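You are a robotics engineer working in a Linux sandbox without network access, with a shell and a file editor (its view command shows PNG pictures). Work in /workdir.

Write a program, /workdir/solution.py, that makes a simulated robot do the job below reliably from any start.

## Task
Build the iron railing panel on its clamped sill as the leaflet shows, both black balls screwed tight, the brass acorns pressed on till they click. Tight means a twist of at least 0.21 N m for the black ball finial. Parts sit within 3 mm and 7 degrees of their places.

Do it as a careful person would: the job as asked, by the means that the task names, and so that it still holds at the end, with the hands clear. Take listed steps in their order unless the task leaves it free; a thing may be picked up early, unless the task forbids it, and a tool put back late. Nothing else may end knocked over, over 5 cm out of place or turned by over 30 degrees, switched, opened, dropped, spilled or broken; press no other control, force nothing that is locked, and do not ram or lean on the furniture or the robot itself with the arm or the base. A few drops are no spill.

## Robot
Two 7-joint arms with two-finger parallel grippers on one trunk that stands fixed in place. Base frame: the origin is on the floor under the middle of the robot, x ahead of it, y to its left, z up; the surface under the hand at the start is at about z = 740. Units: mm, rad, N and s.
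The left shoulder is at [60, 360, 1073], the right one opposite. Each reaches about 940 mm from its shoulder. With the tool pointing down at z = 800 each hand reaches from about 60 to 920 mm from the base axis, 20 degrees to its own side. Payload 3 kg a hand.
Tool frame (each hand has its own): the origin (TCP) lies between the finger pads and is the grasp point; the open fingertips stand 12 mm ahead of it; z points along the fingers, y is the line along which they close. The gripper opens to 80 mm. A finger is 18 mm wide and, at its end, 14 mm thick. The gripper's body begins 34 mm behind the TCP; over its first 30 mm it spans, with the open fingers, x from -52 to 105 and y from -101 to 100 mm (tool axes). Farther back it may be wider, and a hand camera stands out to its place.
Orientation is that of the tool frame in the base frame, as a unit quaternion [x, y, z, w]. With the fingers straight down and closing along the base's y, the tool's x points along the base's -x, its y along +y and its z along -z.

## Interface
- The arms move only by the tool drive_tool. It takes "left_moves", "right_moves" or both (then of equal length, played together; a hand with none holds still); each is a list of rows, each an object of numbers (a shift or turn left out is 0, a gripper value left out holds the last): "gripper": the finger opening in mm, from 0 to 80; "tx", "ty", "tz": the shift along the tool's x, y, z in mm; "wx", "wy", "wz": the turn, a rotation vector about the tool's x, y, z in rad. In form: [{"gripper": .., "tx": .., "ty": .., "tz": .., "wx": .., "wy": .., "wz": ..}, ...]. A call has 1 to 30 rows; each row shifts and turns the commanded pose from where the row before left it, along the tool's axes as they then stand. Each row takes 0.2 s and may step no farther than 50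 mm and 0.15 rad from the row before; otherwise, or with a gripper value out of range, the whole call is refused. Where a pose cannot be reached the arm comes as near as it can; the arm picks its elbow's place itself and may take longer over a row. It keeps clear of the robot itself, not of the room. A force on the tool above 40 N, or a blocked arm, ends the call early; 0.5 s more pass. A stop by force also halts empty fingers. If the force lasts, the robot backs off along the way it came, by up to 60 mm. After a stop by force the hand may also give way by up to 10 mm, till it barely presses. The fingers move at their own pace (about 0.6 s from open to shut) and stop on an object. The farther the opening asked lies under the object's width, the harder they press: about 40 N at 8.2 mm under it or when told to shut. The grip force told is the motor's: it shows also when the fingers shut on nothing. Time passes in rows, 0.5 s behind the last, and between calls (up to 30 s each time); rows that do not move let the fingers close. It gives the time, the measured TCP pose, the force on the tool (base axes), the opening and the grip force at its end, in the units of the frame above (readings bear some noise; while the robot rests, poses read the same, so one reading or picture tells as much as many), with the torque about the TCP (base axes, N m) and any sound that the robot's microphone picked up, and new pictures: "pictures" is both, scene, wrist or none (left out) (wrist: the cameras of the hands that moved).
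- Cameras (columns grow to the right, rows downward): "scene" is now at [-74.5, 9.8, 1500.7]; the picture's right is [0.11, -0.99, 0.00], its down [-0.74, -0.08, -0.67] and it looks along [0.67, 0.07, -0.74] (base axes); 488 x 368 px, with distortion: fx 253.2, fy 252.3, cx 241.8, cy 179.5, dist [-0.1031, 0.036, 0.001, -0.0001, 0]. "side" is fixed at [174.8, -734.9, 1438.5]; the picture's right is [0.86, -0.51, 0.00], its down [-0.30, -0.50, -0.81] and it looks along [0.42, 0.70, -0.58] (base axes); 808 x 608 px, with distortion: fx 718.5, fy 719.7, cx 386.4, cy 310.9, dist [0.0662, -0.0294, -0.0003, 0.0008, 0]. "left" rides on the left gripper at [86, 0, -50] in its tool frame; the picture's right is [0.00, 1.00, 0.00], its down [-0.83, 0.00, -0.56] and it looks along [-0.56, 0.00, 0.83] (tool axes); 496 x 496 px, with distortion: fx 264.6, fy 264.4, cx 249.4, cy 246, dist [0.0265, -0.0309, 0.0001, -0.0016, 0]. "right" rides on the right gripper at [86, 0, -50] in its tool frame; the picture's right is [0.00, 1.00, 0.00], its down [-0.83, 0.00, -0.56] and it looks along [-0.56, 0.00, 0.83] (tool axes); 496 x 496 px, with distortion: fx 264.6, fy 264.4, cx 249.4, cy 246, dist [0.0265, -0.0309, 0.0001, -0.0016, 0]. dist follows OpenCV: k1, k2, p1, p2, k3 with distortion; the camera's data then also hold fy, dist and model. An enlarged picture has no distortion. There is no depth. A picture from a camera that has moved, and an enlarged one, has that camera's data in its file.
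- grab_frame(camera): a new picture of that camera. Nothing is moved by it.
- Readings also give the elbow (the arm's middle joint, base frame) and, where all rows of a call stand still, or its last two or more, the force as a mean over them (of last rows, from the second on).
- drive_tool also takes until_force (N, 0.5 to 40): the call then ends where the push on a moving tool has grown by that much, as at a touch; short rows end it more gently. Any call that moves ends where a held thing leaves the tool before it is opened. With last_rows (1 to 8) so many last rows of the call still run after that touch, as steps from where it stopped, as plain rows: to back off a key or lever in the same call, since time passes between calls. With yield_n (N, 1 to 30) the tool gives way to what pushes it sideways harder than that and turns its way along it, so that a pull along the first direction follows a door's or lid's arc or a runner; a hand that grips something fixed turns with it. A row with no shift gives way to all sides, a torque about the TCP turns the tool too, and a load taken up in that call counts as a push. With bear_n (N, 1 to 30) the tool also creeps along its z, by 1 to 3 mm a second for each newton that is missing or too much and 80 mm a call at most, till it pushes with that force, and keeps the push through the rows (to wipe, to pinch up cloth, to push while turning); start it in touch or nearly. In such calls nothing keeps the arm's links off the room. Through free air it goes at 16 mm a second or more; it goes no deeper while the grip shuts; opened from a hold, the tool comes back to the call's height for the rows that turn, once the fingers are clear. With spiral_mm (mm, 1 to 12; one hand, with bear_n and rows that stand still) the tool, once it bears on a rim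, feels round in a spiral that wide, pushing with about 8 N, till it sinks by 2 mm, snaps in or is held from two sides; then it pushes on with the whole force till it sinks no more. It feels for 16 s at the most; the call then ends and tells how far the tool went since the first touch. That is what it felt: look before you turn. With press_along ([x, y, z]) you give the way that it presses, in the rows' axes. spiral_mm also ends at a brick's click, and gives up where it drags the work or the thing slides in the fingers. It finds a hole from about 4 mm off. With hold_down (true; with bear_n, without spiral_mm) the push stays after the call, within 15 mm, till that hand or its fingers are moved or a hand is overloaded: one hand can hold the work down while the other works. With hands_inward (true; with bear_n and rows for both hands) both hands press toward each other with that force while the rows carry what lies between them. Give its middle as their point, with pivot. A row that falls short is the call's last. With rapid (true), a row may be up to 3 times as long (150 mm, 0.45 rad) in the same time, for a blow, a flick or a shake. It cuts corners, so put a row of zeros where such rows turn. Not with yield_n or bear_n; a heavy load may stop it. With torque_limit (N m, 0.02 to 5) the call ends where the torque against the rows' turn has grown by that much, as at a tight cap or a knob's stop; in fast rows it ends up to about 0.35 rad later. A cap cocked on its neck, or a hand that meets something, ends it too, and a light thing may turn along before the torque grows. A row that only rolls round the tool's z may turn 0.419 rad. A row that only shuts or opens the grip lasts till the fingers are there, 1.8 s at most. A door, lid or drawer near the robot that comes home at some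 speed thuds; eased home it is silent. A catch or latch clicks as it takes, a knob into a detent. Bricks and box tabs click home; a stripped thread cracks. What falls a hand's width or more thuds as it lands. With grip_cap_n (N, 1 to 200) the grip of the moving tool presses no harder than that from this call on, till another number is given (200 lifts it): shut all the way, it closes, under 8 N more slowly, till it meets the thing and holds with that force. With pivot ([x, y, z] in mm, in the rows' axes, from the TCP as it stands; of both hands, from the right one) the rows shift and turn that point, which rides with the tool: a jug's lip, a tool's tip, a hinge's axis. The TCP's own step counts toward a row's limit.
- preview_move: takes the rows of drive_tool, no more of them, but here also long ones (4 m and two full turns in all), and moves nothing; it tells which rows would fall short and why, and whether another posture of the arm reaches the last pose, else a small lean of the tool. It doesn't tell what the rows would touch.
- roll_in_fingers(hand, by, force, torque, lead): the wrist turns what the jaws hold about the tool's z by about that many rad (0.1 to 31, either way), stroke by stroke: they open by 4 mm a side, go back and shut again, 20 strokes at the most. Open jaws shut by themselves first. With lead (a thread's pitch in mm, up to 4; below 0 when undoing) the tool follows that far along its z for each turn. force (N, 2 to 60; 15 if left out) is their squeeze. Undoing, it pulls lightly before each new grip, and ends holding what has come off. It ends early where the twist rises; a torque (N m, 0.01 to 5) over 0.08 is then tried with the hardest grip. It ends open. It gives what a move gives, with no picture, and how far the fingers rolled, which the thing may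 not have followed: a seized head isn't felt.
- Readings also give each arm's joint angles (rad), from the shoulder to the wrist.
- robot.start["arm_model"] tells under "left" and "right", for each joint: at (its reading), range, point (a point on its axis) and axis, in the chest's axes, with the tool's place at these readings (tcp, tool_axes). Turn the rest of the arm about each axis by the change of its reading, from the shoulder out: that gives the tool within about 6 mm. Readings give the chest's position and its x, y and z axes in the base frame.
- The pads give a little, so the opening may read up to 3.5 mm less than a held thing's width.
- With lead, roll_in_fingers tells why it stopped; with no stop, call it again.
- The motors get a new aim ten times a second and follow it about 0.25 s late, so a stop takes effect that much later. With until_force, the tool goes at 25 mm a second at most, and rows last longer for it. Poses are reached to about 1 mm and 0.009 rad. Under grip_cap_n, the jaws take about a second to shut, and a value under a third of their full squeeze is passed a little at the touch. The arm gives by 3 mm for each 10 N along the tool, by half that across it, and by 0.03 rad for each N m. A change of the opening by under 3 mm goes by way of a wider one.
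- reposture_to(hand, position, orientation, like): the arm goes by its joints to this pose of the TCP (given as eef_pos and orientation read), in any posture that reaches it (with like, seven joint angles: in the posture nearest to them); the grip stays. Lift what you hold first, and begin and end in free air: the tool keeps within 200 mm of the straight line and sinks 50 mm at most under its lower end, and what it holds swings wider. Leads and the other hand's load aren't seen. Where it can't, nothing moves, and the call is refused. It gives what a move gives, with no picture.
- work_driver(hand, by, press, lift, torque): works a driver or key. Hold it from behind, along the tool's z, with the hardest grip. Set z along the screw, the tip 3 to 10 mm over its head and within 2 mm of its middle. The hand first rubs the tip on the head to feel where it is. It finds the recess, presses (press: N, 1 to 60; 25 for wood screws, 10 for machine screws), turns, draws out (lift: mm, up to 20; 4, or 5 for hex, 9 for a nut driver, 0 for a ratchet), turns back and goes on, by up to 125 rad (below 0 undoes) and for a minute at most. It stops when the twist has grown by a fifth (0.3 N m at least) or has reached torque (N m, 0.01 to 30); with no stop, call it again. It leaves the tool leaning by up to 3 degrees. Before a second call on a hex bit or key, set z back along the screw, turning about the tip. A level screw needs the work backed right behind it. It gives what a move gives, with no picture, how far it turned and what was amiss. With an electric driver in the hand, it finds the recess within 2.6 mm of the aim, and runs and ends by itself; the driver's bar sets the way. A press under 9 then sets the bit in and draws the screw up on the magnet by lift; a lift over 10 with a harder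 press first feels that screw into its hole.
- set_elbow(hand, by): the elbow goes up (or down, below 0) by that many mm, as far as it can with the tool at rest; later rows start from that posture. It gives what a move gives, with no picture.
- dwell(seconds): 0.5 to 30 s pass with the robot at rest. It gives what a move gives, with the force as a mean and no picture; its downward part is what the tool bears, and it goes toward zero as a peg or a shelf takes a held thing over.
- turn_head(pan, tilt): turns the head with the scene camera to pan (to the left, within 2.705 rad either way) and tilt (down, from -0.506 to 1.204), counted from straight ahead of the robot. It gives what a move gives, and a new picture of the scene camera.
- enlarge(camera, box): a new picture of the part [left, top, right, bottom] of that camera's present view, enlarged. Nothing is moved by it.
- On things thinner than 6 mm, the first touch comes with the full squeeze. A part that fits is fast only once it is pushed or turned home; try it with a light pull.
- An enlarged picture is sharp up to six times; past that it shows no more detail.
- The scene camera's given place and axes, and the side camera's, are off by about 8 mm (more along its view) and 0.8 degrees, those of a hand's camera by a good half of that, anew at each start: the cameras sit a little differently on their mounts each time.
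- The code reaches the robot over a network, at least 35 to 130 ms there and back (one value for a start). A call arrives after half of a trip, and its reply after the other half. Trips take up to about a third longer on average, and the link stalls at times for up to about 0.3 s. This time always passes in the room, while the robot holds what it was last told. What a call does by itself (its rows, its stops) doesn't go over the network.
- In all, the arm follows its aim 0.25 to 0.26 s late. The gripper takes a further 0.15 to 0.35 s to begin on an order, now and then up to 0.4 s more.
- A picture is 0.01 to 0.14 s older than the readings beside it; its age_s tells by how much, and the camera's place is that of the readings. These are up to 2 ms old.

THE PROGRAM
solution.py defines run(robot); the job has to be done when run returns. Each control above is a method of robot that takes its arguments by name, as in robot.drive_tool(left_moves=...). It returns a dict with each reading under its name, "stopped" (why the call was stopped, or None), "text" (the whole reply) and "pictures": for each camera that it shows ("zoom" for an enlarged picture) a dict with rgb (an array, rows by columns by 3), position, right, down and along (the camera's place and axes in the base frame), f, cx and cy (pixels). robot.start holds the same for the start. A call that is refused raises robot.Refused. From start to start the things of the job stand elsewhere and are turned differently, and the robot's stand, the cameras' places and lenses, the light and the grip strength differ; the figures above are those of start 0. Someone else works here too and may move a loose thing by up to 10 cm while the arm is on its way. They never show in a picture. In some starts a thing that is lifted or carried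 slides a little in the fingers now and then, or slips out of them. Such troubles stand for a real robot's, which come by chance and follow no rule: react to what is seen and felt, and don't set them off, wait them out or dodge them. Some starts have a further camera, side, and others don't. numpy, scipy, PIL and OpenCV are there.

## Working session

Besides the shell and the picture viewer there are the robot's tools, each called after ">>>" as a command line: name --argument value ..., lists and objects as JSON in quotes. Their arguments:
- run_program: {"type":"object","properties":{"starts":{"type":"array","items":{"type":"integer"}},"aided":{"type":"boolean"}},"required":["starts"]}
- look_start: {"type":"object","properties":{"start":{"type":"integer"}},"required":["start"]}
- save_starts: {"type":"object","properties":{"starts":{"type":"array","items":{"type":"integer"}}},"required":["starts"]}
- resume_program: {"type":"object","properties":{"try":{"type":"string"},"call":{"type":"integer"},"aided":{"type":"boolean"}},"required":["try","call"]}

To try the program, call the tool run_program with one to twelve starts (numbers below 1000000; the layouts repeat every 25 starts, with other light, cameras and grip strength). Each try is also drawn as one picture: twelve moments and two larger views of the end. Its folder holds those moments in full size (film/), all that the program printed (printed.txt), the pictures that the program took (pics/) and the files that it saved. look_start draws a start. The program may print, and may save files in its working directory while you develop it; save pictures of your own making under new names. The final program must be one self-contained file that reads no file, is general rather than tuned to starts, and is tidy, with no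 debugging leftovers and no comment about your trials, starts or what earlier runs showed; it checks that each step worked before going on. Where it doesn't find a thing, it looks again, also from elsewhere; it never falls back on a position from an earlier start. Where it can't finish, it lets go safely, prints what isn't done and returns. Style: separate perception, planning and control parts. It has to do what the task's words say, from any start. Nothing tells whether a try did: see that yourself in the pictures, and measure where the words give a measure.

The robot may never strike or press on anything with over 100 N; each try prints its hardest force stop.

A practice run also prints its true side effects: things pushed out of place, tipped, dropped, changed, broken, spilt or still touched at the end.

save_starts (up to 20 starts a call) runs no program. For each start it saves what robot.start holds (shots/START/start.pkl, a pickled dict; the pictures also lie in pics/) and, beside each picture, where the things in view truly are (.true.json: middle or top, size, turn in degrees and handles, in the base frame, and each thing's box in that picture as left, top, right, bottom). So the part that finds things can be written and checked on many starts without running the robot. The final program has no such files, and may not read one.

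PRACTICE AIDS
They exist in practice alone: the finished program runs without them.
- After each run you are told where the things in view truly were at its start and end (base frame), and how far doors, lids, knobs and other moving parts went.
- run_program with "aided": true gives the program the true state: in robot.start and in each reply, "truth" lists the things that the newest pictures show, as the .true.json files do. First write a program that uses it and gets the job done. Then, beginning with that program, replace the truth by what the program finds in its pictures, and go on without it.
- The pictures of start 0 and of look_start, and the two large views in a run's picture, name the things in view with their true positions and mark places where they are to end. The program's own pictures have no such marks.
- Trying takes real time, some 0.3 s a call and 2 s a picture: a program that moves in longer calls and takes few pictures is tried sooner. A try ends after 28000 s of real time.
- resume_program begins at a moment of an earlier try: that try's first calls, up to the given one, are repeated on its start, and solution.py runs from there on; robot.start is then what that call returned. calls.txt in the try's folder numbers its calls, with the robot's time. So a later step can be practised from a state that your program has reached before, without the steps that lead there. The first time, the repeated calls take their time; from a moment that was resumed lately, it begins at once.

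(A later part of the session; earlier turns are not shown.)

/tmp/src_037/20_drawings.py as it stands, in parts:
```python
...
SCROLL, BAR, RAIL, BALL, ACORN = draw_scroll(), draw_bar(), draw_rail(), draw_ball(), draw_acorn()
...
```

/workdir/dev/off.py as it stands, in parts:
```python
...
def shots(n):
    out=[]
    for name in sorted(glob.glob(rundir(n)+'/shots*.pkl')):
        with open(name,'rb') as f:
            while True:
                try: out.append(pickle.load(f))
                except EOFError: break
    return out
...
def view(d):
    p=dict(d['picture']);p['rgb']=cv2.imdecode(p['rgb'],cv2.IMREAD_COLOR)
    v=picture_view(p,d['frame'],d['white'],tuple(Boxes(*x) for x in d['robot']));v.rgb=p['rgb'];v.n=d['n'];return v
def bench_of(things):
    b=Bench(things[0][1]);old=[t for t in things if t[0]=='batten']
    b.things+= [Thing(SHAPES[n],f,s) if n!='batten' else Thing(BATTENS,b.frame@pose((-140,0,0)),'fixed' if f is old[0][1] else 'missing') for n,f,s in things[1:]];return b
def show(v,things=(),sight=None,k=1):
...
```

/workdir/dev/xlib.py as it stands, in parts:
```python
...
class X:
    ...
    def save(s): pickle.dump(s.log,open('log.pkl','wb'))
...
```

```bash
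cd /workdir; sed -n '/battens/,$p' runs/037_start157/out.txt | cut -c1-190 | grep -n "" | sed -n 190,260p; sed -n 203,211p runs/037_start174/trace.txt | cut -c1-420; grep -n "^-- call\|transfer\|grip\|inspect\|still" runs/037_start174/out.txt | sed -n 1,30p
```

```text
190:  dragged [3.2 0.  8.9] [-46.6   0.1  -0.1]
191:-- call 909 t 1837.6 real 1642 cpu 148
192:inspect bar [155, 156, 157] 1.00 0.86 [-91.76 537.6    8.49] (1.2211612584863, 0.022481747661875634)
193:drag bar [-91.76 537.6    8.49] [-25.    -0.14   0.  ] [-0.1  0.1 -1. ] lean 0.00
194:  dragged [3.6 0.4 7.9] [-23.    0.4   0. ]
195:-- call 930 t 1891.1 real 1682 cpu 153
196:inspect bar [158, 159] 1.00 0.92 [-109.22  538.73    8.5 ] (5.61731379916571, 0.022190357362764784)
197:drag bar [-109.22  538.73    8.5 ] [-50.    -0.38   0.  ] [-0.1 -0.1  1.1] lean 0.00
198:  dragged [ 2.8 -0.4  9.8] [-46.5  -0.2  -0.3]
199:-- call 946 t 1938.4 real 1710 cpu 158
200:inspect bar [160, 161] 1.00 0.80 [-148.08  539.14    8.53] (7.729461066319125, 0.025258242807702676)
201:drag bar [-148.08  539.14    8.53] [-25.    -0.35   0.  ] [-0.3  0.1 -0.4] lean 0.00
202:  dragged [ 2.9 -0.7  9. ] [-22.7  -0.6  -0.5]
203:-- call 962 t 1982.9 real 1736 cpu 163
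204:inspect bar [162, 163] 1.00 0.88 [-170.35  538.87    9.17] (0.7635771842286144, 0.030226617070381614)
205:drag bar [-170.35  538.87    9.17] [-17.38 -17.97   0.  ] [ 0.1  0.4 -0.1] lean 0.00
206:  dragged [1.7 2.9 8.3] [-16.2 -16.4  -0.1]
207:-- call 978 t 2029.5 real 1762 cpu 167
208:inspect bar [164, 165] 1.00 0.96 [-186.74  522.2     8.6 ] (0.28106293828218204, 0.01163893446465222)
209:transfer bar [-186.74  522.2     8.6 ] -> seat [ 0.  75.  28.8] left width 14 cost 6.66 leans 0.59 1.05
210:still there bar 166 1.00 0.87 0.4
211:grip bar left short -0.3 gap 14.0 of 14.0 [-0.3 -0.4  0.9] lean 0.59
212:held bar [167, 168] 0.31 0.92 slide [ 2.32 -0.14  0.22] turn [  -0.34 -110.9     0.59]
213:held bar [169, 170] 0.32 0.82 slide [5.61 0.16 5.85] turn [ 0.25 -1.8  -0.34]
214:held bar [171, 172] 0.34 0.81 slide [ 0.29 -0.01 -0.5 ] turn [ 0.13  0.57 -0.17]
215:insert bar [ 0.  75.  28.8] short -2.5 [ 0.6  0.1 -2.1] lean 0.93
216:seated? bar [173, 174] 0.41 0.98 [ 0.98 -0.15 -0.38] lean 0.006
217:-- call 1030 t 2112.5 real 1828 cpu 171
218:-- call 1030 t 2112.5 real 1828 cpu 171
219:inspect post [175, 176, 177] 0.95 0.86 [-60.47 305.2   93.61] (0.7538951159845104, 0.0)
220:transfer post [-60.47 305.2   93.61] -> seat [  0.  150.   28.8] left width 16 cost 0.19 leans 0.00 0.00
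221:still there post 178 0.83 1.00 0.0
222:grip post left short -0.6 gap 15.9 of 16.0 [-0.5 -0.4 -0.4] lean 0.00
223:held post [179, 180] 0.62 0.98 slide [ 0.13  0.09 -0.24] turn [ 1.11  1.26 -0.  ]
224:insert post [   0.  -150.    28.8] short 0.2 [ 0.4 -1.1  3.6] lean 0.00
225:seated? post [181, 182] 0.48 0.99 [-0.79  0.01 -0.07] lean 0.008
226:-- call 1077 t 2184.7 real 1878 cpu 174
227:inspect post [183, 184] 0.97 0.89 [-60.5  364.91  93.53] (0.9250842756823404, 0.0)
228:transfer post [-60.5  364.91  93.53] -> seat [  0.  150.   28.8] left width 16 cost 0.21 leans 0.00 0.00
229:still there post 185 1.00 1.00 0.3
230:grip post left short 0.7 gap 16.1 of 16.0 [-0.4  1.  -0.1] lean 0.00
231:held post [186, 187] 0.52 0.99 slide [-0.52  0.19 -0.62] turn [ 1.66  4.12 -0.  ]
232:insert post [  0.  150.   28.8] short 0.4 [ 0.2  0.4 -2.1] lean 0.00
233:seated? post [188, 189] 0.44 1.00 [-2.36 -0.31 -0.46] lean 0.017
234:-- call 1112 t 2240.8 real 1915 cpu 175
235:review [190, 191] [('scroll', '0.51 0.99'), ('scroll', '0.57 0.98'), ('scroll', '0.59 0.98'), ('scroll', '0.48 0.98'), ('bar', '0.73 0.99'), ('bar', '0.69 0.99'), ('bar', '0.71 0.98'), ('pos
236:-- call 1121 t 2255.0 real 1923 cpu 176
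237:-- call 1121 t 2255.0 real 1923 cpu 176
238:inspect rail [192, 193, 194] 0.98 0.67 [-140.     -0.14   16.  ] (0.24152346701692634, 0.00013901520788926487)
239:  again 0.99 0.67 [-140.     -0.14   16.  ]
240:transfer rail [-140.     -0.14   16.  ] -> seat [  0.    0.  167.8] left width 25 cost 0.52 leans 0.00 0.00
241:still there rail 195 0.23 0.91 0.2
242:grip rail left short -0.3 gap 25.0 of 25.0 [ 0.   1.1 -0.1] lean 0.00
243:held rail [196, 197] 0.41 0.90 slide [0.91 0.41 0.84] turn [-0.    9.01 -6.47]
244:rail before [-0.9 -0.7 -5.3] [ 0.   -0.01  0.02]
245:rail short 2.5 [-0.2  0.4 -3.2] [-0.04  0.02  0.  ] [ 0.23 -0.37  2.46]
246:seated? rail [198, 199] 0.42 0.98 [-0.26 -0.83  2.34] lean 0.021
247:seated? rail [198, 199, 200] 0.46 0.98 [-0.3  -0.67  2.37] lean 0.021
248:seated? rail [198, 199, 200, 201] 0.45 0.98 [-0.31 -0.73  2.33] lean 0.021
249:TROUBLE the rail does not sit in its place 1173 
250:-- call 1173 t 2348.3 real 1993 cpu 192
251:inspect rail [202, 203, 204] 0.64 0.94 [ -0.26  -1.25 170.38] (2.8822041702990684, 0.021673055126757813)
252:transfer rail [ -0.26  -1.25 170.38] -> seat [  0.    0.  167.8] left width 25 cost 0.41 leans 0.02 0.00
253:still there rail 205 0.14 0.97 3.4
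254:grip rail left short -0.1 gap 24.9 of 25.0 [-0.7  0.  -0.3] lean 0.02
255:held rail [206, 207] 0.41 0.94 slide [0.97 0.3  0.47] turn [ 0.    3.97 -1.28]
256:rail before [-0.9  0.2 -5. ] [0.04 0.01 0.01]
257:rail short 2.2 [-1.1  1.5 -2.5] [-0.12  0.04 -0.03] [ 0.82 -0.17  2.17]
258:seated? rail [208, 209] 0.43 0.97 [ 0.39 -0.72  2.07] lean 0.020
259:-- call 1216 t 2416.9 real 2034 cpu 196
260:-- call 1216 t 2416.9 real 2034 cpu 196
203 433/1.4 299.4 reposture_to {'hand': 'right'} [[369.8, -441.3, 811.3], [-0.3, 1.0, 0.7], 79.3, 0.0]
204 434/1.3 301.3 reposture_to {'hand': 'right'} [[379.7, -424.9, 804.5], [0.4, 0.6, 0.1], 79.3, 0.1]
205 435/0.7 302.3 dwell {'seconds': 0.5} []
206 436/0.8 None enlarge {'camera': 'right', 'box': [125, 136, 376, 387]} ['1.98 times; it has an f, cx and cy of its own']
207 437/0.6 303.7 drive_tool {'right_moves': [{'gripper': 66.0}]} [[379.7, -425.1, 804.5], [-0.5, 0.2, 0.0], 65.7, 0.1]
208 437/0.4 304.5 drive_tool {'right_moves': [{'tx': 0.002, 'ty': 0.068, 'tz': 0.001, 'wx': -0.0, 'wz': 0.001}]} [[379.7, -425.1, 804.5], [1.3, 0.8, 0.1], 65.7, 0.1]
209 439/1.9 307.3 drive_tool {'right_moves': 10, 'until_force': 5.0} ['stops so far: 1, the hardest at 40 N', 'stopped in row 10 (right hand): the force on the tool passed its limit at 40 N (the readings are from after the stop); the commanded pose is now the measured one', [379.1, -425.6, 755.3], [-0.7, -0.1, -0.3], 65.7, 0.0]
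210 441/1.8 308.9 drive_tool {'right_moves': [{'gripper': 0.0}]} ['stops so far: 1, the hardest at 40 N', [379.1, -425.6, 755.3], [0.5, 0.4, -0.7], 51.3, 34.4]
211 443/1.5 310.5 drive_tool {'right_moves': 5} ['stops so far: 1, the hardest at 40 N', [379.1, -424.1, 803.2], [-0.1, 0.3, -0.3], 51.3, 34.7]
24:-- call 83 t 94.3 real 200 cpu 32
25:-- call 83 t 94.3 real 200 cpu 32
26:-- call 83 t 94.3 real 213 cpu 37
27:inspect scroll [25, 26] 1.00 0.87 [134.24 -26.97   7.75] (0.5182096508476146, 0.0021252523079401415)
28:transfer scroll [134.24 -26.97   7.75] -> seat [ 0.  37.5 28.8] right width 52 cost 2.93 leans 0.52 1.05
29:still there scroll 27 1.00 0.81 0.5
30:grip scroll right short -0.8 gap 51.6 of 52.0 [-0.5  0.2 -0.5] lean 0.52
34:-- call 119 t 179.4 real 300 cpu 40
35:inspect scroll [32, 33, 34] 1.00 0.06 [-202.62 -114.08   25.91] (17.542383275435864, 1.4235711580100872)
38:-- call 152 t 219.9 real 345 cpu 46
39:inspect scroll [37, 38] 1.00 0.88 [-192.77  -40.35    7.75] (0.3522114093760199, 0.0018103185065256788)
40:transfer scroll [-192.77  -40.35    7.75] -> seat [   0.  -112.5   28.8] left width 52 cost 4.30 leans 0.26 1.31
41:still there scroll 39 1.00 0.89 0.9
42:grip scroll left short 0.4 gap 51.9 of 52.0 [-0.4  0.2  0.4] lean 0.26
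46:-- call 191 t 278.8 real 415 cpu 49
47:inspect scroll [44, 45] 1.00 0.89 [-142.07 -315.16    7.75] (0.8549935559903336, 0.0023563873389344362)
48:transfer scroll [-142.07 -315.16    7.75] -> seat [ 0.  37.5 28.8] right width 52 cost 3.89 leans 0.52 1.05
49:still there scroll 46 1.00 0.86 0.3
50:grip scroll right short -1.4 gap 51.3 of 52.0 [ 0.5  0.4 -0.7] lean 0.52
54:-- call 237 t 347.2 real 491 cpu 51
55:inspect scroll [51, 52] 1.00 0.91 [-128.64 -513.13    7.75] (0.45818622132996645, 0.0032369504319999408)
56:transfer scroll [-128.64 -513.13    7.75] -> seat [  0.  112.5  28.8] right width 52 cost 5.80 leans 0.00 1.57
57:still there scroll 53 1.00 0.91 1.1
58:grip scroll right short 1.1 gap 51.9 of 52.0 [-0.3  0.8  0.2] lean 0.00
62:-- call 279 t 411.8 real 562 cpu 53
63:inspect acorn [58, 59] 1.00 0.87 [  86.25 -167.48   21.3 ] (0.5206516399611322, 0.0)
64:transfer acorn [  86.25 -167.48   21.3 ] -> table [ 185. -375.    0.] right width 28 cost 2.11 leans 0.00 0.00
65:still there acorn 60 1.00 0.79 0.3
66:grip acorn right short 0.1 gap 27.7 of 28.0 [-0.9 -1.   0.2] lean 0.00
68:inspect acorn [61, 62] 1.00 0.85 [ 184.36 -374.05   21.3 ] (1.1490575173337159, 0.0)
```

```bash
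cd /workdir; cat src/47_grasps.py
```

```text
# ======================================================================
# Planning: grasps and places to put a part
# ======================================================================

# Where on the pads a part may be held, as (tool x, tool z, cost).
PAD_SPOTS = ((0, 3, 0.0), (0, 6.5, 0.1), (0, 8.5, 0.2), (0, 10, 0.4),
             (4, 8, 0.25), (-4, 8, 0.25), (6, 9, 0.4), (-6, 9, 0.4))
PLAN_MARGIN, LANDING_MARGIN = 1.0, -0.4
PLAYS = (3.5, 7.0)
HOOK_PLAY, RUN_IN = 2.4, 16.0
PIN_WIDTH, POST_WIDTH, FINIAL_WIDTH = 8, 16, 28
FINGERTIP = (6.0, 12.0)
DRAG_LENGTHS, DRAG_HEIGHT = (25, 50, 80, 120, 170, 230), 216
DRAG_LEANS = (0, 0.15, -0.15, 0.3, -0.3, 0.45, -0.45, 0.6, -0.6, 0.8, -0.8)
TOUCH_OFFSETS = {"rail": (0, -50, 50, -105, 105, -160, 160), "bar": (0, -55, 55), "post": (0, -55, 55)}
EASY_STRETCH, ALLEY = 660.0, 280.0
SKEW_COST = 7.0


@dataclass(eq=False)
class Grasp:
    """The tool's pose in a part's frame. A `square` grasp has the pads flat on the part, a `hooked` one has
    a finger in the part's hollow, and the grasps of a `family` differ only in where on the pads they hold it."""
    hold: np.ndarray
    width: float
    cost: float = 0.0
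    square: bool = True
    family: object = None
    hooked: bool = False

    def run_up(self, tool):
        """The pose from which the fingers go in along their own length."""
        return tool @ pose((0, 0, -RUN_IN * self.hooked))

    def holds_at(self, gap):
        """Whether fingers shut to this gap hold the part; one that is not gripped square may turn between them."""
        return -4.0 < gap - self.width < 2.5 if self.square else gap >= 6


@dataclass(eq=False)
class Berth:
    """A pose to put a part in: on the table, in a socket of the block, or in its seat in the panel."""
    kind: str
    frame: np.ndarray
    cost: float = 0.0
    seat: object = None


def turned_from(berths, frame):
    """Those of the berths in which a part would point another way than in this pose."""
    return [berth for berth in berths if angle_between(berth.frame[:3, 2], frame[:3, 2]) > 0.8]


def grasps_round(site, closing, width, cost, square=True):
    """Grasps that close along this line on the site, coming from all round it."""
    closing = unit(closing)
    first = unit(np.cross(closing, np.cross(closing, EZ if abs(closing[2]) < 0.9 else EX)))
    grasps = []
    for sign, angle in itertools.product((1, -1), np.radians(np.arange(-180, 180, 15))):
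        axes = axes_from(rotation(closing * angle) @ first, sign * closing)
        family = object()
        for x, z, extra in PAD_SPOTS:
            grasps.append(Grasp(pose(np.array(site) - axes @ (x, 0, z), axes), width, cost + extra, square, family))
    return grasps


def hooked_grasps():
    """Grasps of a scroll by its two curls, with one finger inside the heart."""
    grasps = []
    for face, sign in itertools.product((EX, -EX), (1, -1)):
        axes, family = axes_from(face, sign * EZ), object()
        grasps += [Grasp(pose((0, 0, 59.4) - depth * face, axes), 19.5, 1.5 + extra, False, family, True)
                   for depth, extra in ((6.5, 0.0), (8.5, 0.1), (10.5, 0.3), (12.5, 0.8))]
    return grasps


def swept_hand(width, play):
    """The room that the hand needs to shut on, or let go of, a part of this width."""
    return Boxes.joined([finger_boxes(width + 2 * play), finger_boxes(width), PALM.grown(3)])


def lean_of(tool):
    return float(np.arccos(np.clip(-tool[2, 2], -1, 1)))


def level_line(angle):
    return np.array([np.cos(angle), np.sin(angle), 0.0])


def list_grasps(shape):
    """All grasps of a shape, from its sites (point, closing line, width, cost[, square])."""
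    if shape is SCROLL:
        sites = [((0, 0, 54.5), EY, 52, 0.0), ((0, 0, 59), EX, 14, 0.2),
                 ((0, 0, 4.5), EY, 16, 0.0), ((0, 0, 4.5), EX, 16, 0.2)]
        sites += [((0, 0, 4.5), level_line(a), 16 * (abs(np.cos(a)) + abs(np.sin(a))), 1.5, False)
                  for a in np.radians((-60, -30, 30, 60))]
    elif shape in UPRIGHTS:
        levels = (124, 14 if shape is BAR else 16, 0), (80, 16, 1)
        sites = [((0, 0, z), line, width, cost) for line in (EX, EY) for z, width, cost in levels]
    elif shape is RAIL:
        sites = [((0, y, 0), EX, 25, abs(y) / 15) for y in (0, -15, 15, -30, 30)]
        sites += [((0, 0, 0), (np.cos(a), 0, np.sin(a)), 25 * np.cos(a) + 8 * abs(np.sin(a)),
                   2.0 if abs(a) < 0.3 else SKEW_COST, False)
                  for a in np.radians((-80, -60, -45, -30, -15, -8, 8, 15, 30, 45, 60, 80))]
    elif shape is BALL:
        sites = [((0, 0, 24), level_line(a), FINIAL_WIDTH, 0.0) for a in np.radians((0, 45, 90, 135))]
    else:
        sites = [((0, 0, 20), level_line(a), FINIAL_WIDTH, 0.0) for a in np.radians(np.arange(0, 180, 22.5))]
    if shape in FINIALS:
        sites += [(shape.middle, EZ, 2 * shape.middle[2], 2.5, False)]
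        sites += [((0, 0, 23), (0, side, 1), 32, 3.0, False) for side in (-1, 1)]
    return [grasp for site in sites for grasp in grasps_round(*site)] + (hooked_grasps() if shape is SCROLL else [])


def suits(shape, grasp, berth):
    """Whether a part held so can be worked into the berth."""
    if berth.kind == "table":
        return True
    if shape is BALL:
        return grasp.hold[2, 2] < -0.998 and np.linalg.norm(grasp.hold[:2, 3]) < 1.5
    return grasp.square


@dataclass
class Transfer:
    """How one hand can take a part and put it in a berth; `play` is the fingers' gap to the part."""
    cost: float
    side: str
    grasp: Grasp
    play: float
    taking: Plan
    berth: Berth


class Transfers:
    """Plans how to get a part from where it lies to a berth."""

    def __init__(self, planner, bench):
        self.planner, self.bench = planner, bench
        self.grasps = {shape.name: list_grasps(shape) for shape in (SCROLL, BAR, POST, RAIL, BALL, ACORN)}

    def plays(self, grasps, frames, obstacles, margin):
        """For each grasp at its part's pose the widest play with which the hand is clear, or 0."""
        tools = np.array([frame @ grasp.hold for grasp, frame in zip(grasps, frames)]).reshape(-1, 4, 4)
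        widths = np.array([grasp.width for grasp in grasps])
        plays = np.zeros(len(grasps))
        for width in np.unique(widths):
            mine = np.nonzero(widths == width)[0]
            for play in (HOOK_PLAY,) if grasps[mine[0]].hooked else PLAYS:
                if len(mine):
                    hand = swept_hand(width, play)
                    room = hand.placed(tools[mine]).gaps(obstacles, 3.0).reshape(-1, len(hand)).min(axis=1)
                    mine = mine[room >= margin]
                    plays[mine] = play
        return plays

    def shaft(self, side, shape, frame, grasp, play, obstacles):
        """A plan for going straight down from free air to this grasp on a part posed so, or None."""
        tool = frame @ grasp.hold
        tools = np.array([shifted(tool, EZ * height) for height in range(0, 229, 12)])
        hand, load = swept_hand(grasp.width, play), shape.boxes.placed(inverse(grasp.hold))
        room = self.planner.hand_room(side, tools, obstacles, hand)
        if grasp.hooked:
            room = np.minimum(room, self.planner.hand_room(side, grasp.run_up(tools), obstacles, hand))
        wide = Boxes.joined([hand, finger_boxes(80)])
        free = np.minimum(self.planner.hand_room(side, tools, shape.boxes.placed(frame), wide),
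                          self.planner.hand_room(side, tools, obstacles, Boxes.joined([wide, load]))) > TRAVEL_ROOM + 1
        free[:4] = False
        top = int(free.argmax())
        if not free[top] or room[:top].min() < LANDING_MARGIN:
            return None
        postures = self.planner.postures(side, [tools[top], tool], obstacles)
        return Plan(postures[0][0], postures[0][1], [tools[top], tool], play) if postures else None

    def takes(self, part, frame, obstacles, every=1):
        """(cost, grasp, play) of the grasps with which the hand is clear at the part, of `every` so many."""
        shape = part.shape
        grasps = [grasp for grasp in self.grasps[shape.name][::every] if (frame[2] @ grasp.hold)[2] < -np.cos(0.95)]
        tools = np.array([frame @ grasp.hold for grasp in grasps])
        palm_clear = self.planner.hand_room(None, tools, shape.boxes.placed(frame), PALM) > 3
        grasps = list(itertools.compress(grasps, self.planner.within_reach(tools) & palm_clear))
        plays = self.plays(grasps, [frame] * len(grasps), obstacles, PLAN_MARGIN)
        return [(grasp.cost + 0.5 * lean_of(frame @ grasp.hold) ** 2 + 0.1 * (PLAYS[-1] - play)
                 + sum(np.abs(grasp.hold - hold)[:3, :3].max() < 0.3 for hold in part.failed), grasp, play)
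                for grasp, play in zip(grasps, plays) if play]

    def landings(self, shape, takes, berths, obstacles, margin=PLAN_MARGIN):
        """(cost, take, berth, play), the best first, of the berths that these takes can put the part in."""
        pairs = [(take[0] + berth.cost + 0.6 * lean ** 2, take, berth) for take in takes for berth in berths
                 if (lean := lean_of(berth.frame @ take[1].hold)) < 1.65 - 0.05 * margin
                 and suits(shape, take[1], berth)]
        pairs = sorted(pairs, key=lambda pair: pair[0])[:1200]
        plays = self.plays([take[1] for _, take, _ in pairs], [berth.frame for _, _, berth in pairs], obstacles, margin)
        return [(*pair, play) for pair, play in zip(pairs, plays) if play]

    def find(self, part, berths, frame=None, ahead=(), skip=()):
        """The best transfer of the part, from its own or another pose, or None.

        The things `ahead` will stand in the way by then, and those to `skip` will not."""
        frame = part.frame if frame is None else frame
        obstacles = Boxes.joined([self.bench.obstacles([part, *skip])] + [thing.boxes() for thing in ahead])
        known, found = {}, []

        def shaft(side, place, grasp, play):
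            key = (side, id(place), grasp.family)
            if key not in known:
                known[key] = (grasp, self.shaft(side, part.shape, place, grasp, play, obstacles))
            return known[key][1] if known[key][0] is grasp else None

        for cost, (_, grasp, play), berth, letting in self.landings(
                part.shape, self.takes(part, frame, obstacles), berths, obstacles):
            if len(known) > 120 or len(found) > 5 or (found and cost + 0.5 > min(each.cost for each in found)):
                break
            for side in SIDES:
                reached = self.planner.limbs[side].chain.within_reach(np.array([frame, berth.frame]) @ grasp.hold).all()
                taking = reached and shaft(side, frame, grasp, play)
                landing = taking and shaft(side, berth.frame, grasp, letting)
                if landing:
                    twist = 0.1 * np.abs(taking.joints - landing.joints).max() ** 2
                    total = cost + 0.5 * (taking.cost + landing.cost) + twist
                    found.append(Transfer(total, side, grasp, play, taking, berth))
        return min(found, key=lambda each: each.cost, default=None)

    def landing(self, side, part, grasp, berths):
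        """(plan, berth) for putting down a part that is held so, or None."""
        obstacles = self.bench.obstacles([part])
        plans = []
        for cost, _, berth, play in self.landings(part.shape, [(0.0, grasp)], berths, obstacles, LANDING_MARGIN)[:30]:
            plan = self.shaft(side, part.shape, berth.frame, grasp, play, obstacles)
            if plan is not None:
                plans.append((cost + plan.cost, plan, berth))
            if len(plans) > 3:
                break
        return min(plans, key=lambda each: each[0])[1:] if plans else None

    def side_grip(self, post):
        """(side, plan) for sliding the fingers round a post of the panel from the side, or None."""
        obstacles, hand = self.bench.obstacles([post]), swept_hand(POST_WIDTH, PLAYS[-1])
        options = []
        for height, line in itertools.product((85, 100, 112), (EX, EY)):
            for grasp in grasps_round((0, 0, height), line, POST_WIDTH, 0.0)[::len(PAD_SPOTS)]:
                tools = np.array([post.frame @ grasp.hold @ pose((0, 0, -back)) for back in range(0, 81, 10)])
                if (0.8 < lean_of(tools[0]) < 1.6 and self.planner.hand_room(None, tools, obstacles, hand).min() > 2
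                        and self.planner.hand_room(None, tools[:1], post.boxes(), PALM)[0] > 3):
                    options.append((lean_of(tools[0]), [tools[-1], tools[0]], None))
        return self.either_hand(options)

    def top_grip(self, finial, turn):
        """(side, plan) for coming down round a finial on the panel and turning it by this angle, or None."""
        tools = [finial.frame @ pose((0, 0, 26), tool_down(k * np.pi / 4)) for k in range(8)]
        options = [(0.0, [shifted(tool, EZ * 56), tool, tool @ turned(EZ * turn)], None) for tool in tools]
        return self.either_hand(options, keep=8)

    def difficulty(self, part, frame, obstacles):
        """How hard it would be to take the part from this pose, once it has sunk onto the table where it can."""
        upright = frame[:3, np.abs(frame[2, :3]).argmax()]
        flat = turned_about(frame, apply(frame, part.shape.middle), np.cross(upright * np.sign(upright[2]), EZ))
        flat = shifted(flat, EZ * (self.bench.level - apply(flat, part.shape.points)[:, 2].min()))
        if part.shape not in FINIALS and part.shape.boxes.placed(flat).gaps(self.bench.thing_boxes([part])).min() > 0:
            frame = flat
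        costs = sorted(cost for cost, _, _ in self.takes(part, frame, obstacles, 3))
        return float(np.mean((costs + [SKEW_COST] * 12)[:12]))

    def drags(self, part):
        """Level shifts, the best first, that draw a part freely to where it is easier to take."""
        bench, others, obstacles = self.bench, self.bench.thing_boxes([part]), self.bench.obstacles([part])
        avoided = Boxes.joined([others, Boxes.spanning([(-30, 30, -170, 170, 0, 200)]).placed(bench.frame)])
        along = part.frame[:3, 1 if part.shape is RAIL else 2]
        heading = np.arctan2(along[1], along[0]) if abs(along[2]) < 0.9 else heading_of(bench.frame)
        least, found = min(part.boxes().gaps(others).min(), 2.0) - 1.0, []
        for way in (level_line(heading + k * np.pi / 12) for k in range(24)):
            for length in range(5, DRAG_LENGTHS[-1] + 1, 5):
                frame = shifted(part.frame, length * way)
                boxes, middle = part.shape.boxes.placed(frame), part.middle + length * way
                if boxes.gaps(others).min() < least or bench.inside(middle) < min(50, bench.inside(part.middle)):
                    break
                if length in DRAG_LENGTHS:
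                    ahead, aside, _ = bench.local(middle)
                    remoteness = (max(0.0, self.planner.stretch(middle) - EASY_STRETCH)
                                  + (ahead > 0) * max(0.0, ALLEY - abs(aside)))
                    returns = sum(max(0.0, 1 - np.linalg.norm(middle - spot) / 50) for spot in part.trail)
                    found.append((self.difficulty(part, frame, obstacles) + length / 150 + remoteness / 60 + 3 * returns
                                  - boxes.gaps(avoided).min() / 80, length * way))
        return [shift for _, shift in sorted(found, key=lambda each: each[0])]

    def touches(self, part, obstacles):
        """(cost, tool pose) of the ways to set the shut fingertips on top of a part."""
        along = part.frame[:3, 1 if part.shape is RAIL else 2]
        centre = apply(part.frame, (0, 0, 54)) if part.shape is SCROLL else part.middle
        touches = []
        for offset in TOUCH_OFFSETS.get(part.shape.name, (0,)):
            spot = centre + offset * along + EZ * 200
            tip = spot - EZ * ray_hits(spot, -EZ[None], part.boxes())[0]
            for heading, lean in itertools.product(np.arange(24) * np.pi / 12, DRAG_LEANS):
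                axes = tool_down(heading_of(self.bench.frame) + heading) @ rotation(EY * lean)
                touch = pose(tip, axes) @ pose((-FINGERTIP[0] * np.sign(lean), 0, -FINGERTIP[1]))
                touches.append((abs(lean) + 1.5 * abs(offset) / part.shape.reach, touch))
        tools = np.array([touch for _, touch in touches])
        usable = self.planner.within_reach(tools) & self.slides_free(tools, [np.zeros(3)], obstacles)
        return list(itertools.compress(touches, usable))

    def slides_free(self, touches, shifts, obstacles):
        """Which of these poses of the shut hand stay clear under all the shifts."""
        free = np.ones(len(touches), bool)
        for shift in shifts:
            tools = touches[free] + pose(shift) - np.eye(4)
            free[free] = ((self.planner.hand_room(None, tools, obstacles, finger_boxes(0)) > 1.5)
                          & (self.planner.hand_room(None, tools, obstacles, PALM) > 4))
        return free

    def drag(self, part):
        """(side, plan) for setting the shut fingertips on top of a part and drawing it along, or None."""
        obstacles = self.bench.obstacles([part])
        touches = self.touches(part, obstacles)
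        for shift in self.drags(part)[:60] if touches else ():
            heights = np.arange(0, DRAG_HEIGHT + 1, 12)[:, None] * EZ
            way = [*np.linspace(0 * shift, shift, 2 + int(np.linalg.norm(shift) / 12)), *heights, *(shift + heights)]
            free = self.slides_free(np.array([touch for _, touch in touches]), way, obstacles)
            drag = self.either_hand([(cost, [shifted(touch, EZ * DRAG_HEIGHT), touch, shifted(touch, shift)], None)
                                     for cost, touch in itertools.compress(touches, free)])
            if drag is not None:
                return drag
        return None

    def either_hand(self, options, keep=3):
        plans = [(side, self.planner.choose(side, options, self.bench.obstacles(), keep)) for side in SIDES]
        return min((each for each in plans if each[1] is not None), key=lambda each: each[1].cost, default=None)

    def table_berths(self, part, count=4):
        """Places to lay the part at a few free spots of the table: near it, but away from all else."""
        shape, bench = part.shape, self.bench
        turns = (0.0, np.pi / 2) if shape is RAIL else (0.0,)
        places = np.array([bench.frame @ pose((x, y, 0), rotation(EZ * turn)) for turn in turns
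                           for x in np.arange(-165, 241, 25.0) for y in np.arange(-500, 501, 25.0)])
        foot = Boxes.spanning([(0, 0, -155, 155, 0, 30, 14) if shape is RAIL else (0, 0, 0, 0, 0, 30, shape.reach)])
        feet = foot.placed(places)
        panel = Boxes.spanning([(-100, 100, -200, 200, 0, 200)]).placed(bench.frame)
        room = feet.gaps(Boxes.joined([bench.thing_boxes([part]), panel]))
        for battens in bench.of(BATTENS, "fixed") if shape is RAIL else ():
            across = (np.abs(apply(inverse(battens.frame), feet.centre)[:, :2]) < (14, 35)).all(axis=1)
            across &= np.abs(places[:, :3, 1] @ battens.frame[:3, 1]) > 0.9
            room[across] = feet.gaps(bench.thing_boxes([part, battens]))[across]
            places[across, 2, 3] += BATTEN_HEIGHT
        edge = bench.inside(feet.corners()).min(axis=1)
        cost = (np.maximum(0, 60 - room) / 25 + np.maximum(0, 70 - edge) / 30
                + np.maximum(0, self.planner.stretch(feet.centre) - EASY_STRETCH) / 60
                + np.linalg.norm(feet.centre - part.middle, axis=1) / 300)
        cost[(room < 12) | (edge < 20)] = np.inf
        berths = []
        while len(berths) < count and np.isfinite(cost.min()):
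            best = int(cost.argmin())
            headings = (0.0, np.pi) if shape is RAIL else np.arange(12) * np.pi / 6
            berths.append([Berth("table", places[best] @ turned(EZ * heading), cost[best]) for heading in headings])
            cost[np.linalg.norm(feet.centre - feet.centre[best], axis=1) < 90] = np.inf
        return berths
```

```bash
cd /workdir; sed -n '/battens/,$p' runs/037_start157/out.txt | cut -c1-220 | grep -n "" | sed -n 260,330p; sed -n '/^SCROLL/,/^RAIL/p' src/20_drawings.py; cd dev; cat > t65.py <<'EOF'
from off import *
S=shots((37,157))
ims=[]
for n in (110,111,112,116,120,126):
    d=S[n];v=view(d);things=[t for t in bench_of(d['things']).things if t.shape is BAR]
    ims.append(cv2.resize(show(v,things if n!=112 else ()),(600,600)))
Image.fromarray(np.vstack([np.hstack(ims[:3]),np.hstack(ims[3:])])).save('/tmp/a.png')
EOF
python3 t65.py
```

```text
260:-- call 1216 t 2416.9 real 2034 cpu 196
261:inspect ball [210, 211] 1.00 0.88 [-83.49 164.09  19.  ] (0.39606949836456296, 0.011294701305839538)
262:transfer ball [-83.49 164.09  19.  ] -> seat [   0.  -150.   171.8] right width 28 cost 1.33 leans 0.00 0.00
263:still there ball 212 1.00 0.90 0.4
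264:grip ball right short 0.1 gap 28.5 of 28.0 [-0.1 -0.1 -0.5] lean 0.00
265:  unturned 0.96
266:held ball [213, 214] 0.39 0.96 slide [ 0.11  0.22 -0.13] turn [0. 0. 0.]
267:ball short 7.5 [ 0.2  0.  -1.5] [ 0.04  0.   -0.02] [ 0.13 -0.04  7.53]
268:  rolled [0.23 0.56 4.83] None 17.104 [-0.  -0.   1.4]
269:  rolled [ 0.63  0.16 -2.07] None 15.708 [-0.   0.   1.4]
270:  rolled [ 0.43 -0.14 -0.67] the twist at the wrist rose to the torque asked for 4.992 [-0.    0.   -0.74]
271:post turn [215, 216] 0.62 0.87 [ 0.04 -0.08 -4.51]
272:  squared right 15.8 [ 0.7 -1.   0.4] [ 0.   -0.06  0.04] lean 1.31
273:  pushing [-1.5 -1.4  8.7] 28.5 0.0019726131837323993
274:  snug [0.7 0.1 0.7] [ 0.    0.01 -0.08] (0.9833613824928351, 0.7376785004390212)
275:  twists [-1.5 -0.2 -3.9] [0.   0.09 0.14 0.11 0.16 0.18 0.19 0.22 0.25 0.28 0.23 0.27 0.26 0.31 0.25 0.27 0.27 0.33 0.31]
276:post turn [217, 218] 0.60 1.00 [ 0.03 -0.11 -0.09]
277:seated? ball [219] 0.53 0.83 [ 1.21  1.54 -0.55] lean 0.026
278:seated? ball [219, 220] 0.50 0.84 [0.55 0.87 0.03] lean 0.004
279:-- call 1322 t 2739.6 real 2245 cpu 200
280:inspect ball [221, 222] 1.00 0.82 [ 94.19 380.94  19.  ] (0.15962396416679714, 0.0015820551550540514)
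281:transfer ball [ 94.19 380.94  19.  ] -> seat [  0.  150.  171.8] left width 28 cost 0.36 leans 0.00 0.00
282:still there ball 223 1.00 0.86 0.2
283:grip ball left short -0.4 gap 28.7 of 28.0 [-1.2 -0.4  0.8] lean 0.00
284:  unturned 0.99
285:held ball [224, 225] 0.54 0.99 slide [0.04 0.13 0.  ] turn [0. 0. 0.]
286:ball short 7.7 [ 0.  -0.1 -2.9] [-0.02  0.   -0.01] [ 0.42 -0.09  7.7 ]
287:  rolled [-1.08  1.21  4.2 ] None 19.199 [ 0.   -0.   -2.83]
288:  rolled [-0.78  0.91 -2.7 ] None 15.359 [0.01 0.01 3.11]
289:  rolled [-0.58  0.81 -1.4 ] the twist at the wrist rose to the torque asked for 3.211 [ 0.   -0.    0.35]
290:post turn [226, 227] 0.62 0.81 [ 0.01 -0.07  7.61]
291:  squared left 15.9 [-0.2 -0.6  0.6] [ 0.    0.01 -0.03] lean 1.31
292:  pushing [-1.2  0.2  8.7] 28.8 0.0019477944556592652
293:  snug [-1.4  0.   0.1] [ 0.   -0.01 -0.1 ] (0.6572752981432941, 0.6246337070125884)
294:  twists [ 0.2 -1.1 -3.3] [0.   0.11 0.12 0.12 0.14 0.21 0.2  0.18 0.2  0.25 0.24 0.29 0.36 0.36]
295:post turn [228, 229] 0.62 0.97 [ 0.   -0.01  0.  ]
296:seated? ball [230] 0.52 0.96 [-0.62  0.02  0.89] lean 0.014
297:seated? ball [230, 231] 0.49 0.96 [0.31 0.27 0.09] lean 0.019
298:-- call 1416 t 3035.8 real 2448 cpu 204
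299:-- call 1416 t 3035.8 real 2448 cpu 204
300:inspect acorn [232, 233] 1.00 0.88 [ 49.77 -69.73  21.3 ] (0.5901516974107672, 0.0)
301:transfer acorn [ 49.77 -69.73  21.3 ] -> seat [  0.  -75.  171.8] right width 28 cost 1.63 leans 0.52 0.52
302:still there acorn 234 1.00 0.92 0.5
303:grip acorn right short -1.5 gap 28.0 of 28.0 [-0.8  0.1 -0.7] lean 0.52
304:  unturned 0.71
305:held acorn [235, 236] 0.60 0.71 slide [0.17 0.18 0.07] turn [0. 0. 0.]
306:acorn short 0.4 [-1.3 -0.4 -1.6] [ 0.03 -0.07 -0.01] [ 0.55 -0.08  0.35] ['heard: snap']
307:  pressed short 0.5 [-1.8 -1.1 18.4] ['heard: snap']
308:seated? acorn [237, 238] 1.00 0.82 [0.13 0.11 0.38] lean 0.005
309:-- call 1457 t 3105.1 real 2490 cpu 206
310:inspect acorn [239, 240] 1.00 0.92 [-72.7    3.04  21.3 ] (0.1534743179620653, 0.0)
311:transfer acorn [-72.7    3.04  21.3 ] -> seat [  0.    0.  171.8] left width 28 cost 0.99 leans 0.26 0.26
312:still there acorn 241 1.00 0.90 0.3
313:grip acorn left short 0.3 gap 27.9 of 28.0 [ 0.6  0.3 -0.2] lean 0.26
314:  unturned 0.57
315:held acorn [242, 243] 0.47 0.57 slide [ 0.05 -0.03 -0.57] turn [0. 0. 0.]
316:acorn short 0.7 [-0.4  1.8  6. ] [ 0.07 -0.05 -0.01] [0.1  0.49 0.74] ['heard: snap']
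317:  pressed short 0.5 [-2.   2.6 21.8] ['heard: snap']
318:seated? acorn [244, 245] 1.00 0.84 [-0.02 -0.3   0.48] lean 0.001
319:-- call 1495 t 3172.9 real 2533 cpu 210
320:inspect acorn [246, 247] 1.00 0.84 [ 167.3  -395.87   21.3 ] (0.6494665879123744, 0.0)
321:transfer acorn [ 167.3  -395.87   21.3 ] -> seat [  0.   75.  171.8] right width 28 cost 1.27 leans 0.00 0.00
322:still there acorn 248 1.00 0.89 0.4
323:grip acorn right short 0.7 gap 27.7 of 28.0 [1.4 0.2 0.1] lean 0.00
324:  unturned 0.78
325:held acorn [249, 250] 0.68 0.78 slide [ 0.12  0.34 -0.08] turn [0. 0. 0.]
326:acorn short 0.6 [-0.2 -0.9 -1.7] [ 0.   -0.09  0.  ] [ 0.05 -0.26  0.58] ['heard: snap']
327:  pressed short 0.6 [-0.4  0.5  0.1] ['heard: snap']
328:seated? acorn [251, 252] 1.00 0.80 [-0.05 -0.01  0.65] lean 0.004
329:-- call 1535 t 3240.0 real 2573 cpu 213
330:review [253, 254] [('scroll', '0.48 0.98'), ('scroll', '0.59 0.98'), ('scroll', '0.62 0.98'), ('scroll', '0.48 0.98'), ('bar', '0.11 0.87'), ('bar', '0.13 0.98'), ('bar', '0.17 0.84'), ('post', '0.45 1.00'), ('post', '0.
SCROLL, BAR, RAIL, BALL, ACORN = draw_scroll(), draw_bar(), draw_rail(), draw_ball(), draw_acorn()
POST, POST_ENDS = draw_post((0, SHOULDER)), draw_post((0, 8), (SHOULDER - 8, SHOULDER))
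UPRIGHTS, FINIALS = (BAR, POST), (BALL, ACORN)
KIT = (RAIL, BALL, BALL, ACORN, ACORN, ACORN, SCROLL, SCROLL, SCROLL, SCROLL)
LEAFLET = draw_leaflet()
RACK = draw_fixture("rack", "walnut", np.pi, (144, 164, 0, 28), (144, 188, 0, 4))
BLOCK = draw_fixture("block", "walnut", np.pi, (124, 129, 0, 28), (124, 153, 0, 4))
BATTENS = draw_fixture("battens", "cherry", np.pi, *((58, 16, 0, BATTEN_HEIGHT, (0, y)) for y in (-112, 112)))
SILL = draw_fixture("sill", "iron", np.pi, (70, 418, 0, 6), (26, 340, 0, SILL_HEIGHT),
                    *((24, 38, 0, 35, (0, y)) for y in (-182, 182)),
                    *((14, 14, 0, 41, (0, y)) for y in (-186, 186)),
                    *((12, 12, 0, 12, (x, y)) for x in (-25, 25) for y in (-198, 198)))
SILL_PLATE = SILL.pieces.pop(0)
BLOCK_SOCKETS = [(x, y, 28) for x in (-40, 40) for y in (-43, 43)]
BLOCK_TOPS = [(-40, 0, 28), (40, 0, 28), (0, 43, 28), (0, -43, 28)]
RACK_SOCKETS = [(BAR, (50, y, 28)) for y in (-60, 0, 60)] + [(POST, (-50, y, 28)) for y in (-30, 30)]
SOCKETS = {"sill": [(0, HOLE_PITCH * hole, SEAT_HEIGHT) for hole in range(-4, 5)],
           "rack": [socket for _, socket in RACK_SOCKETS], "block": BLOCK_SOCKETS}

# The leaflet's steps: the part, the holes of the sill that it goes in or over, and its height.
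RAIL_TOP = SEAT_HEIGHT + SHOULDER + RAIL_THICKNESS
```

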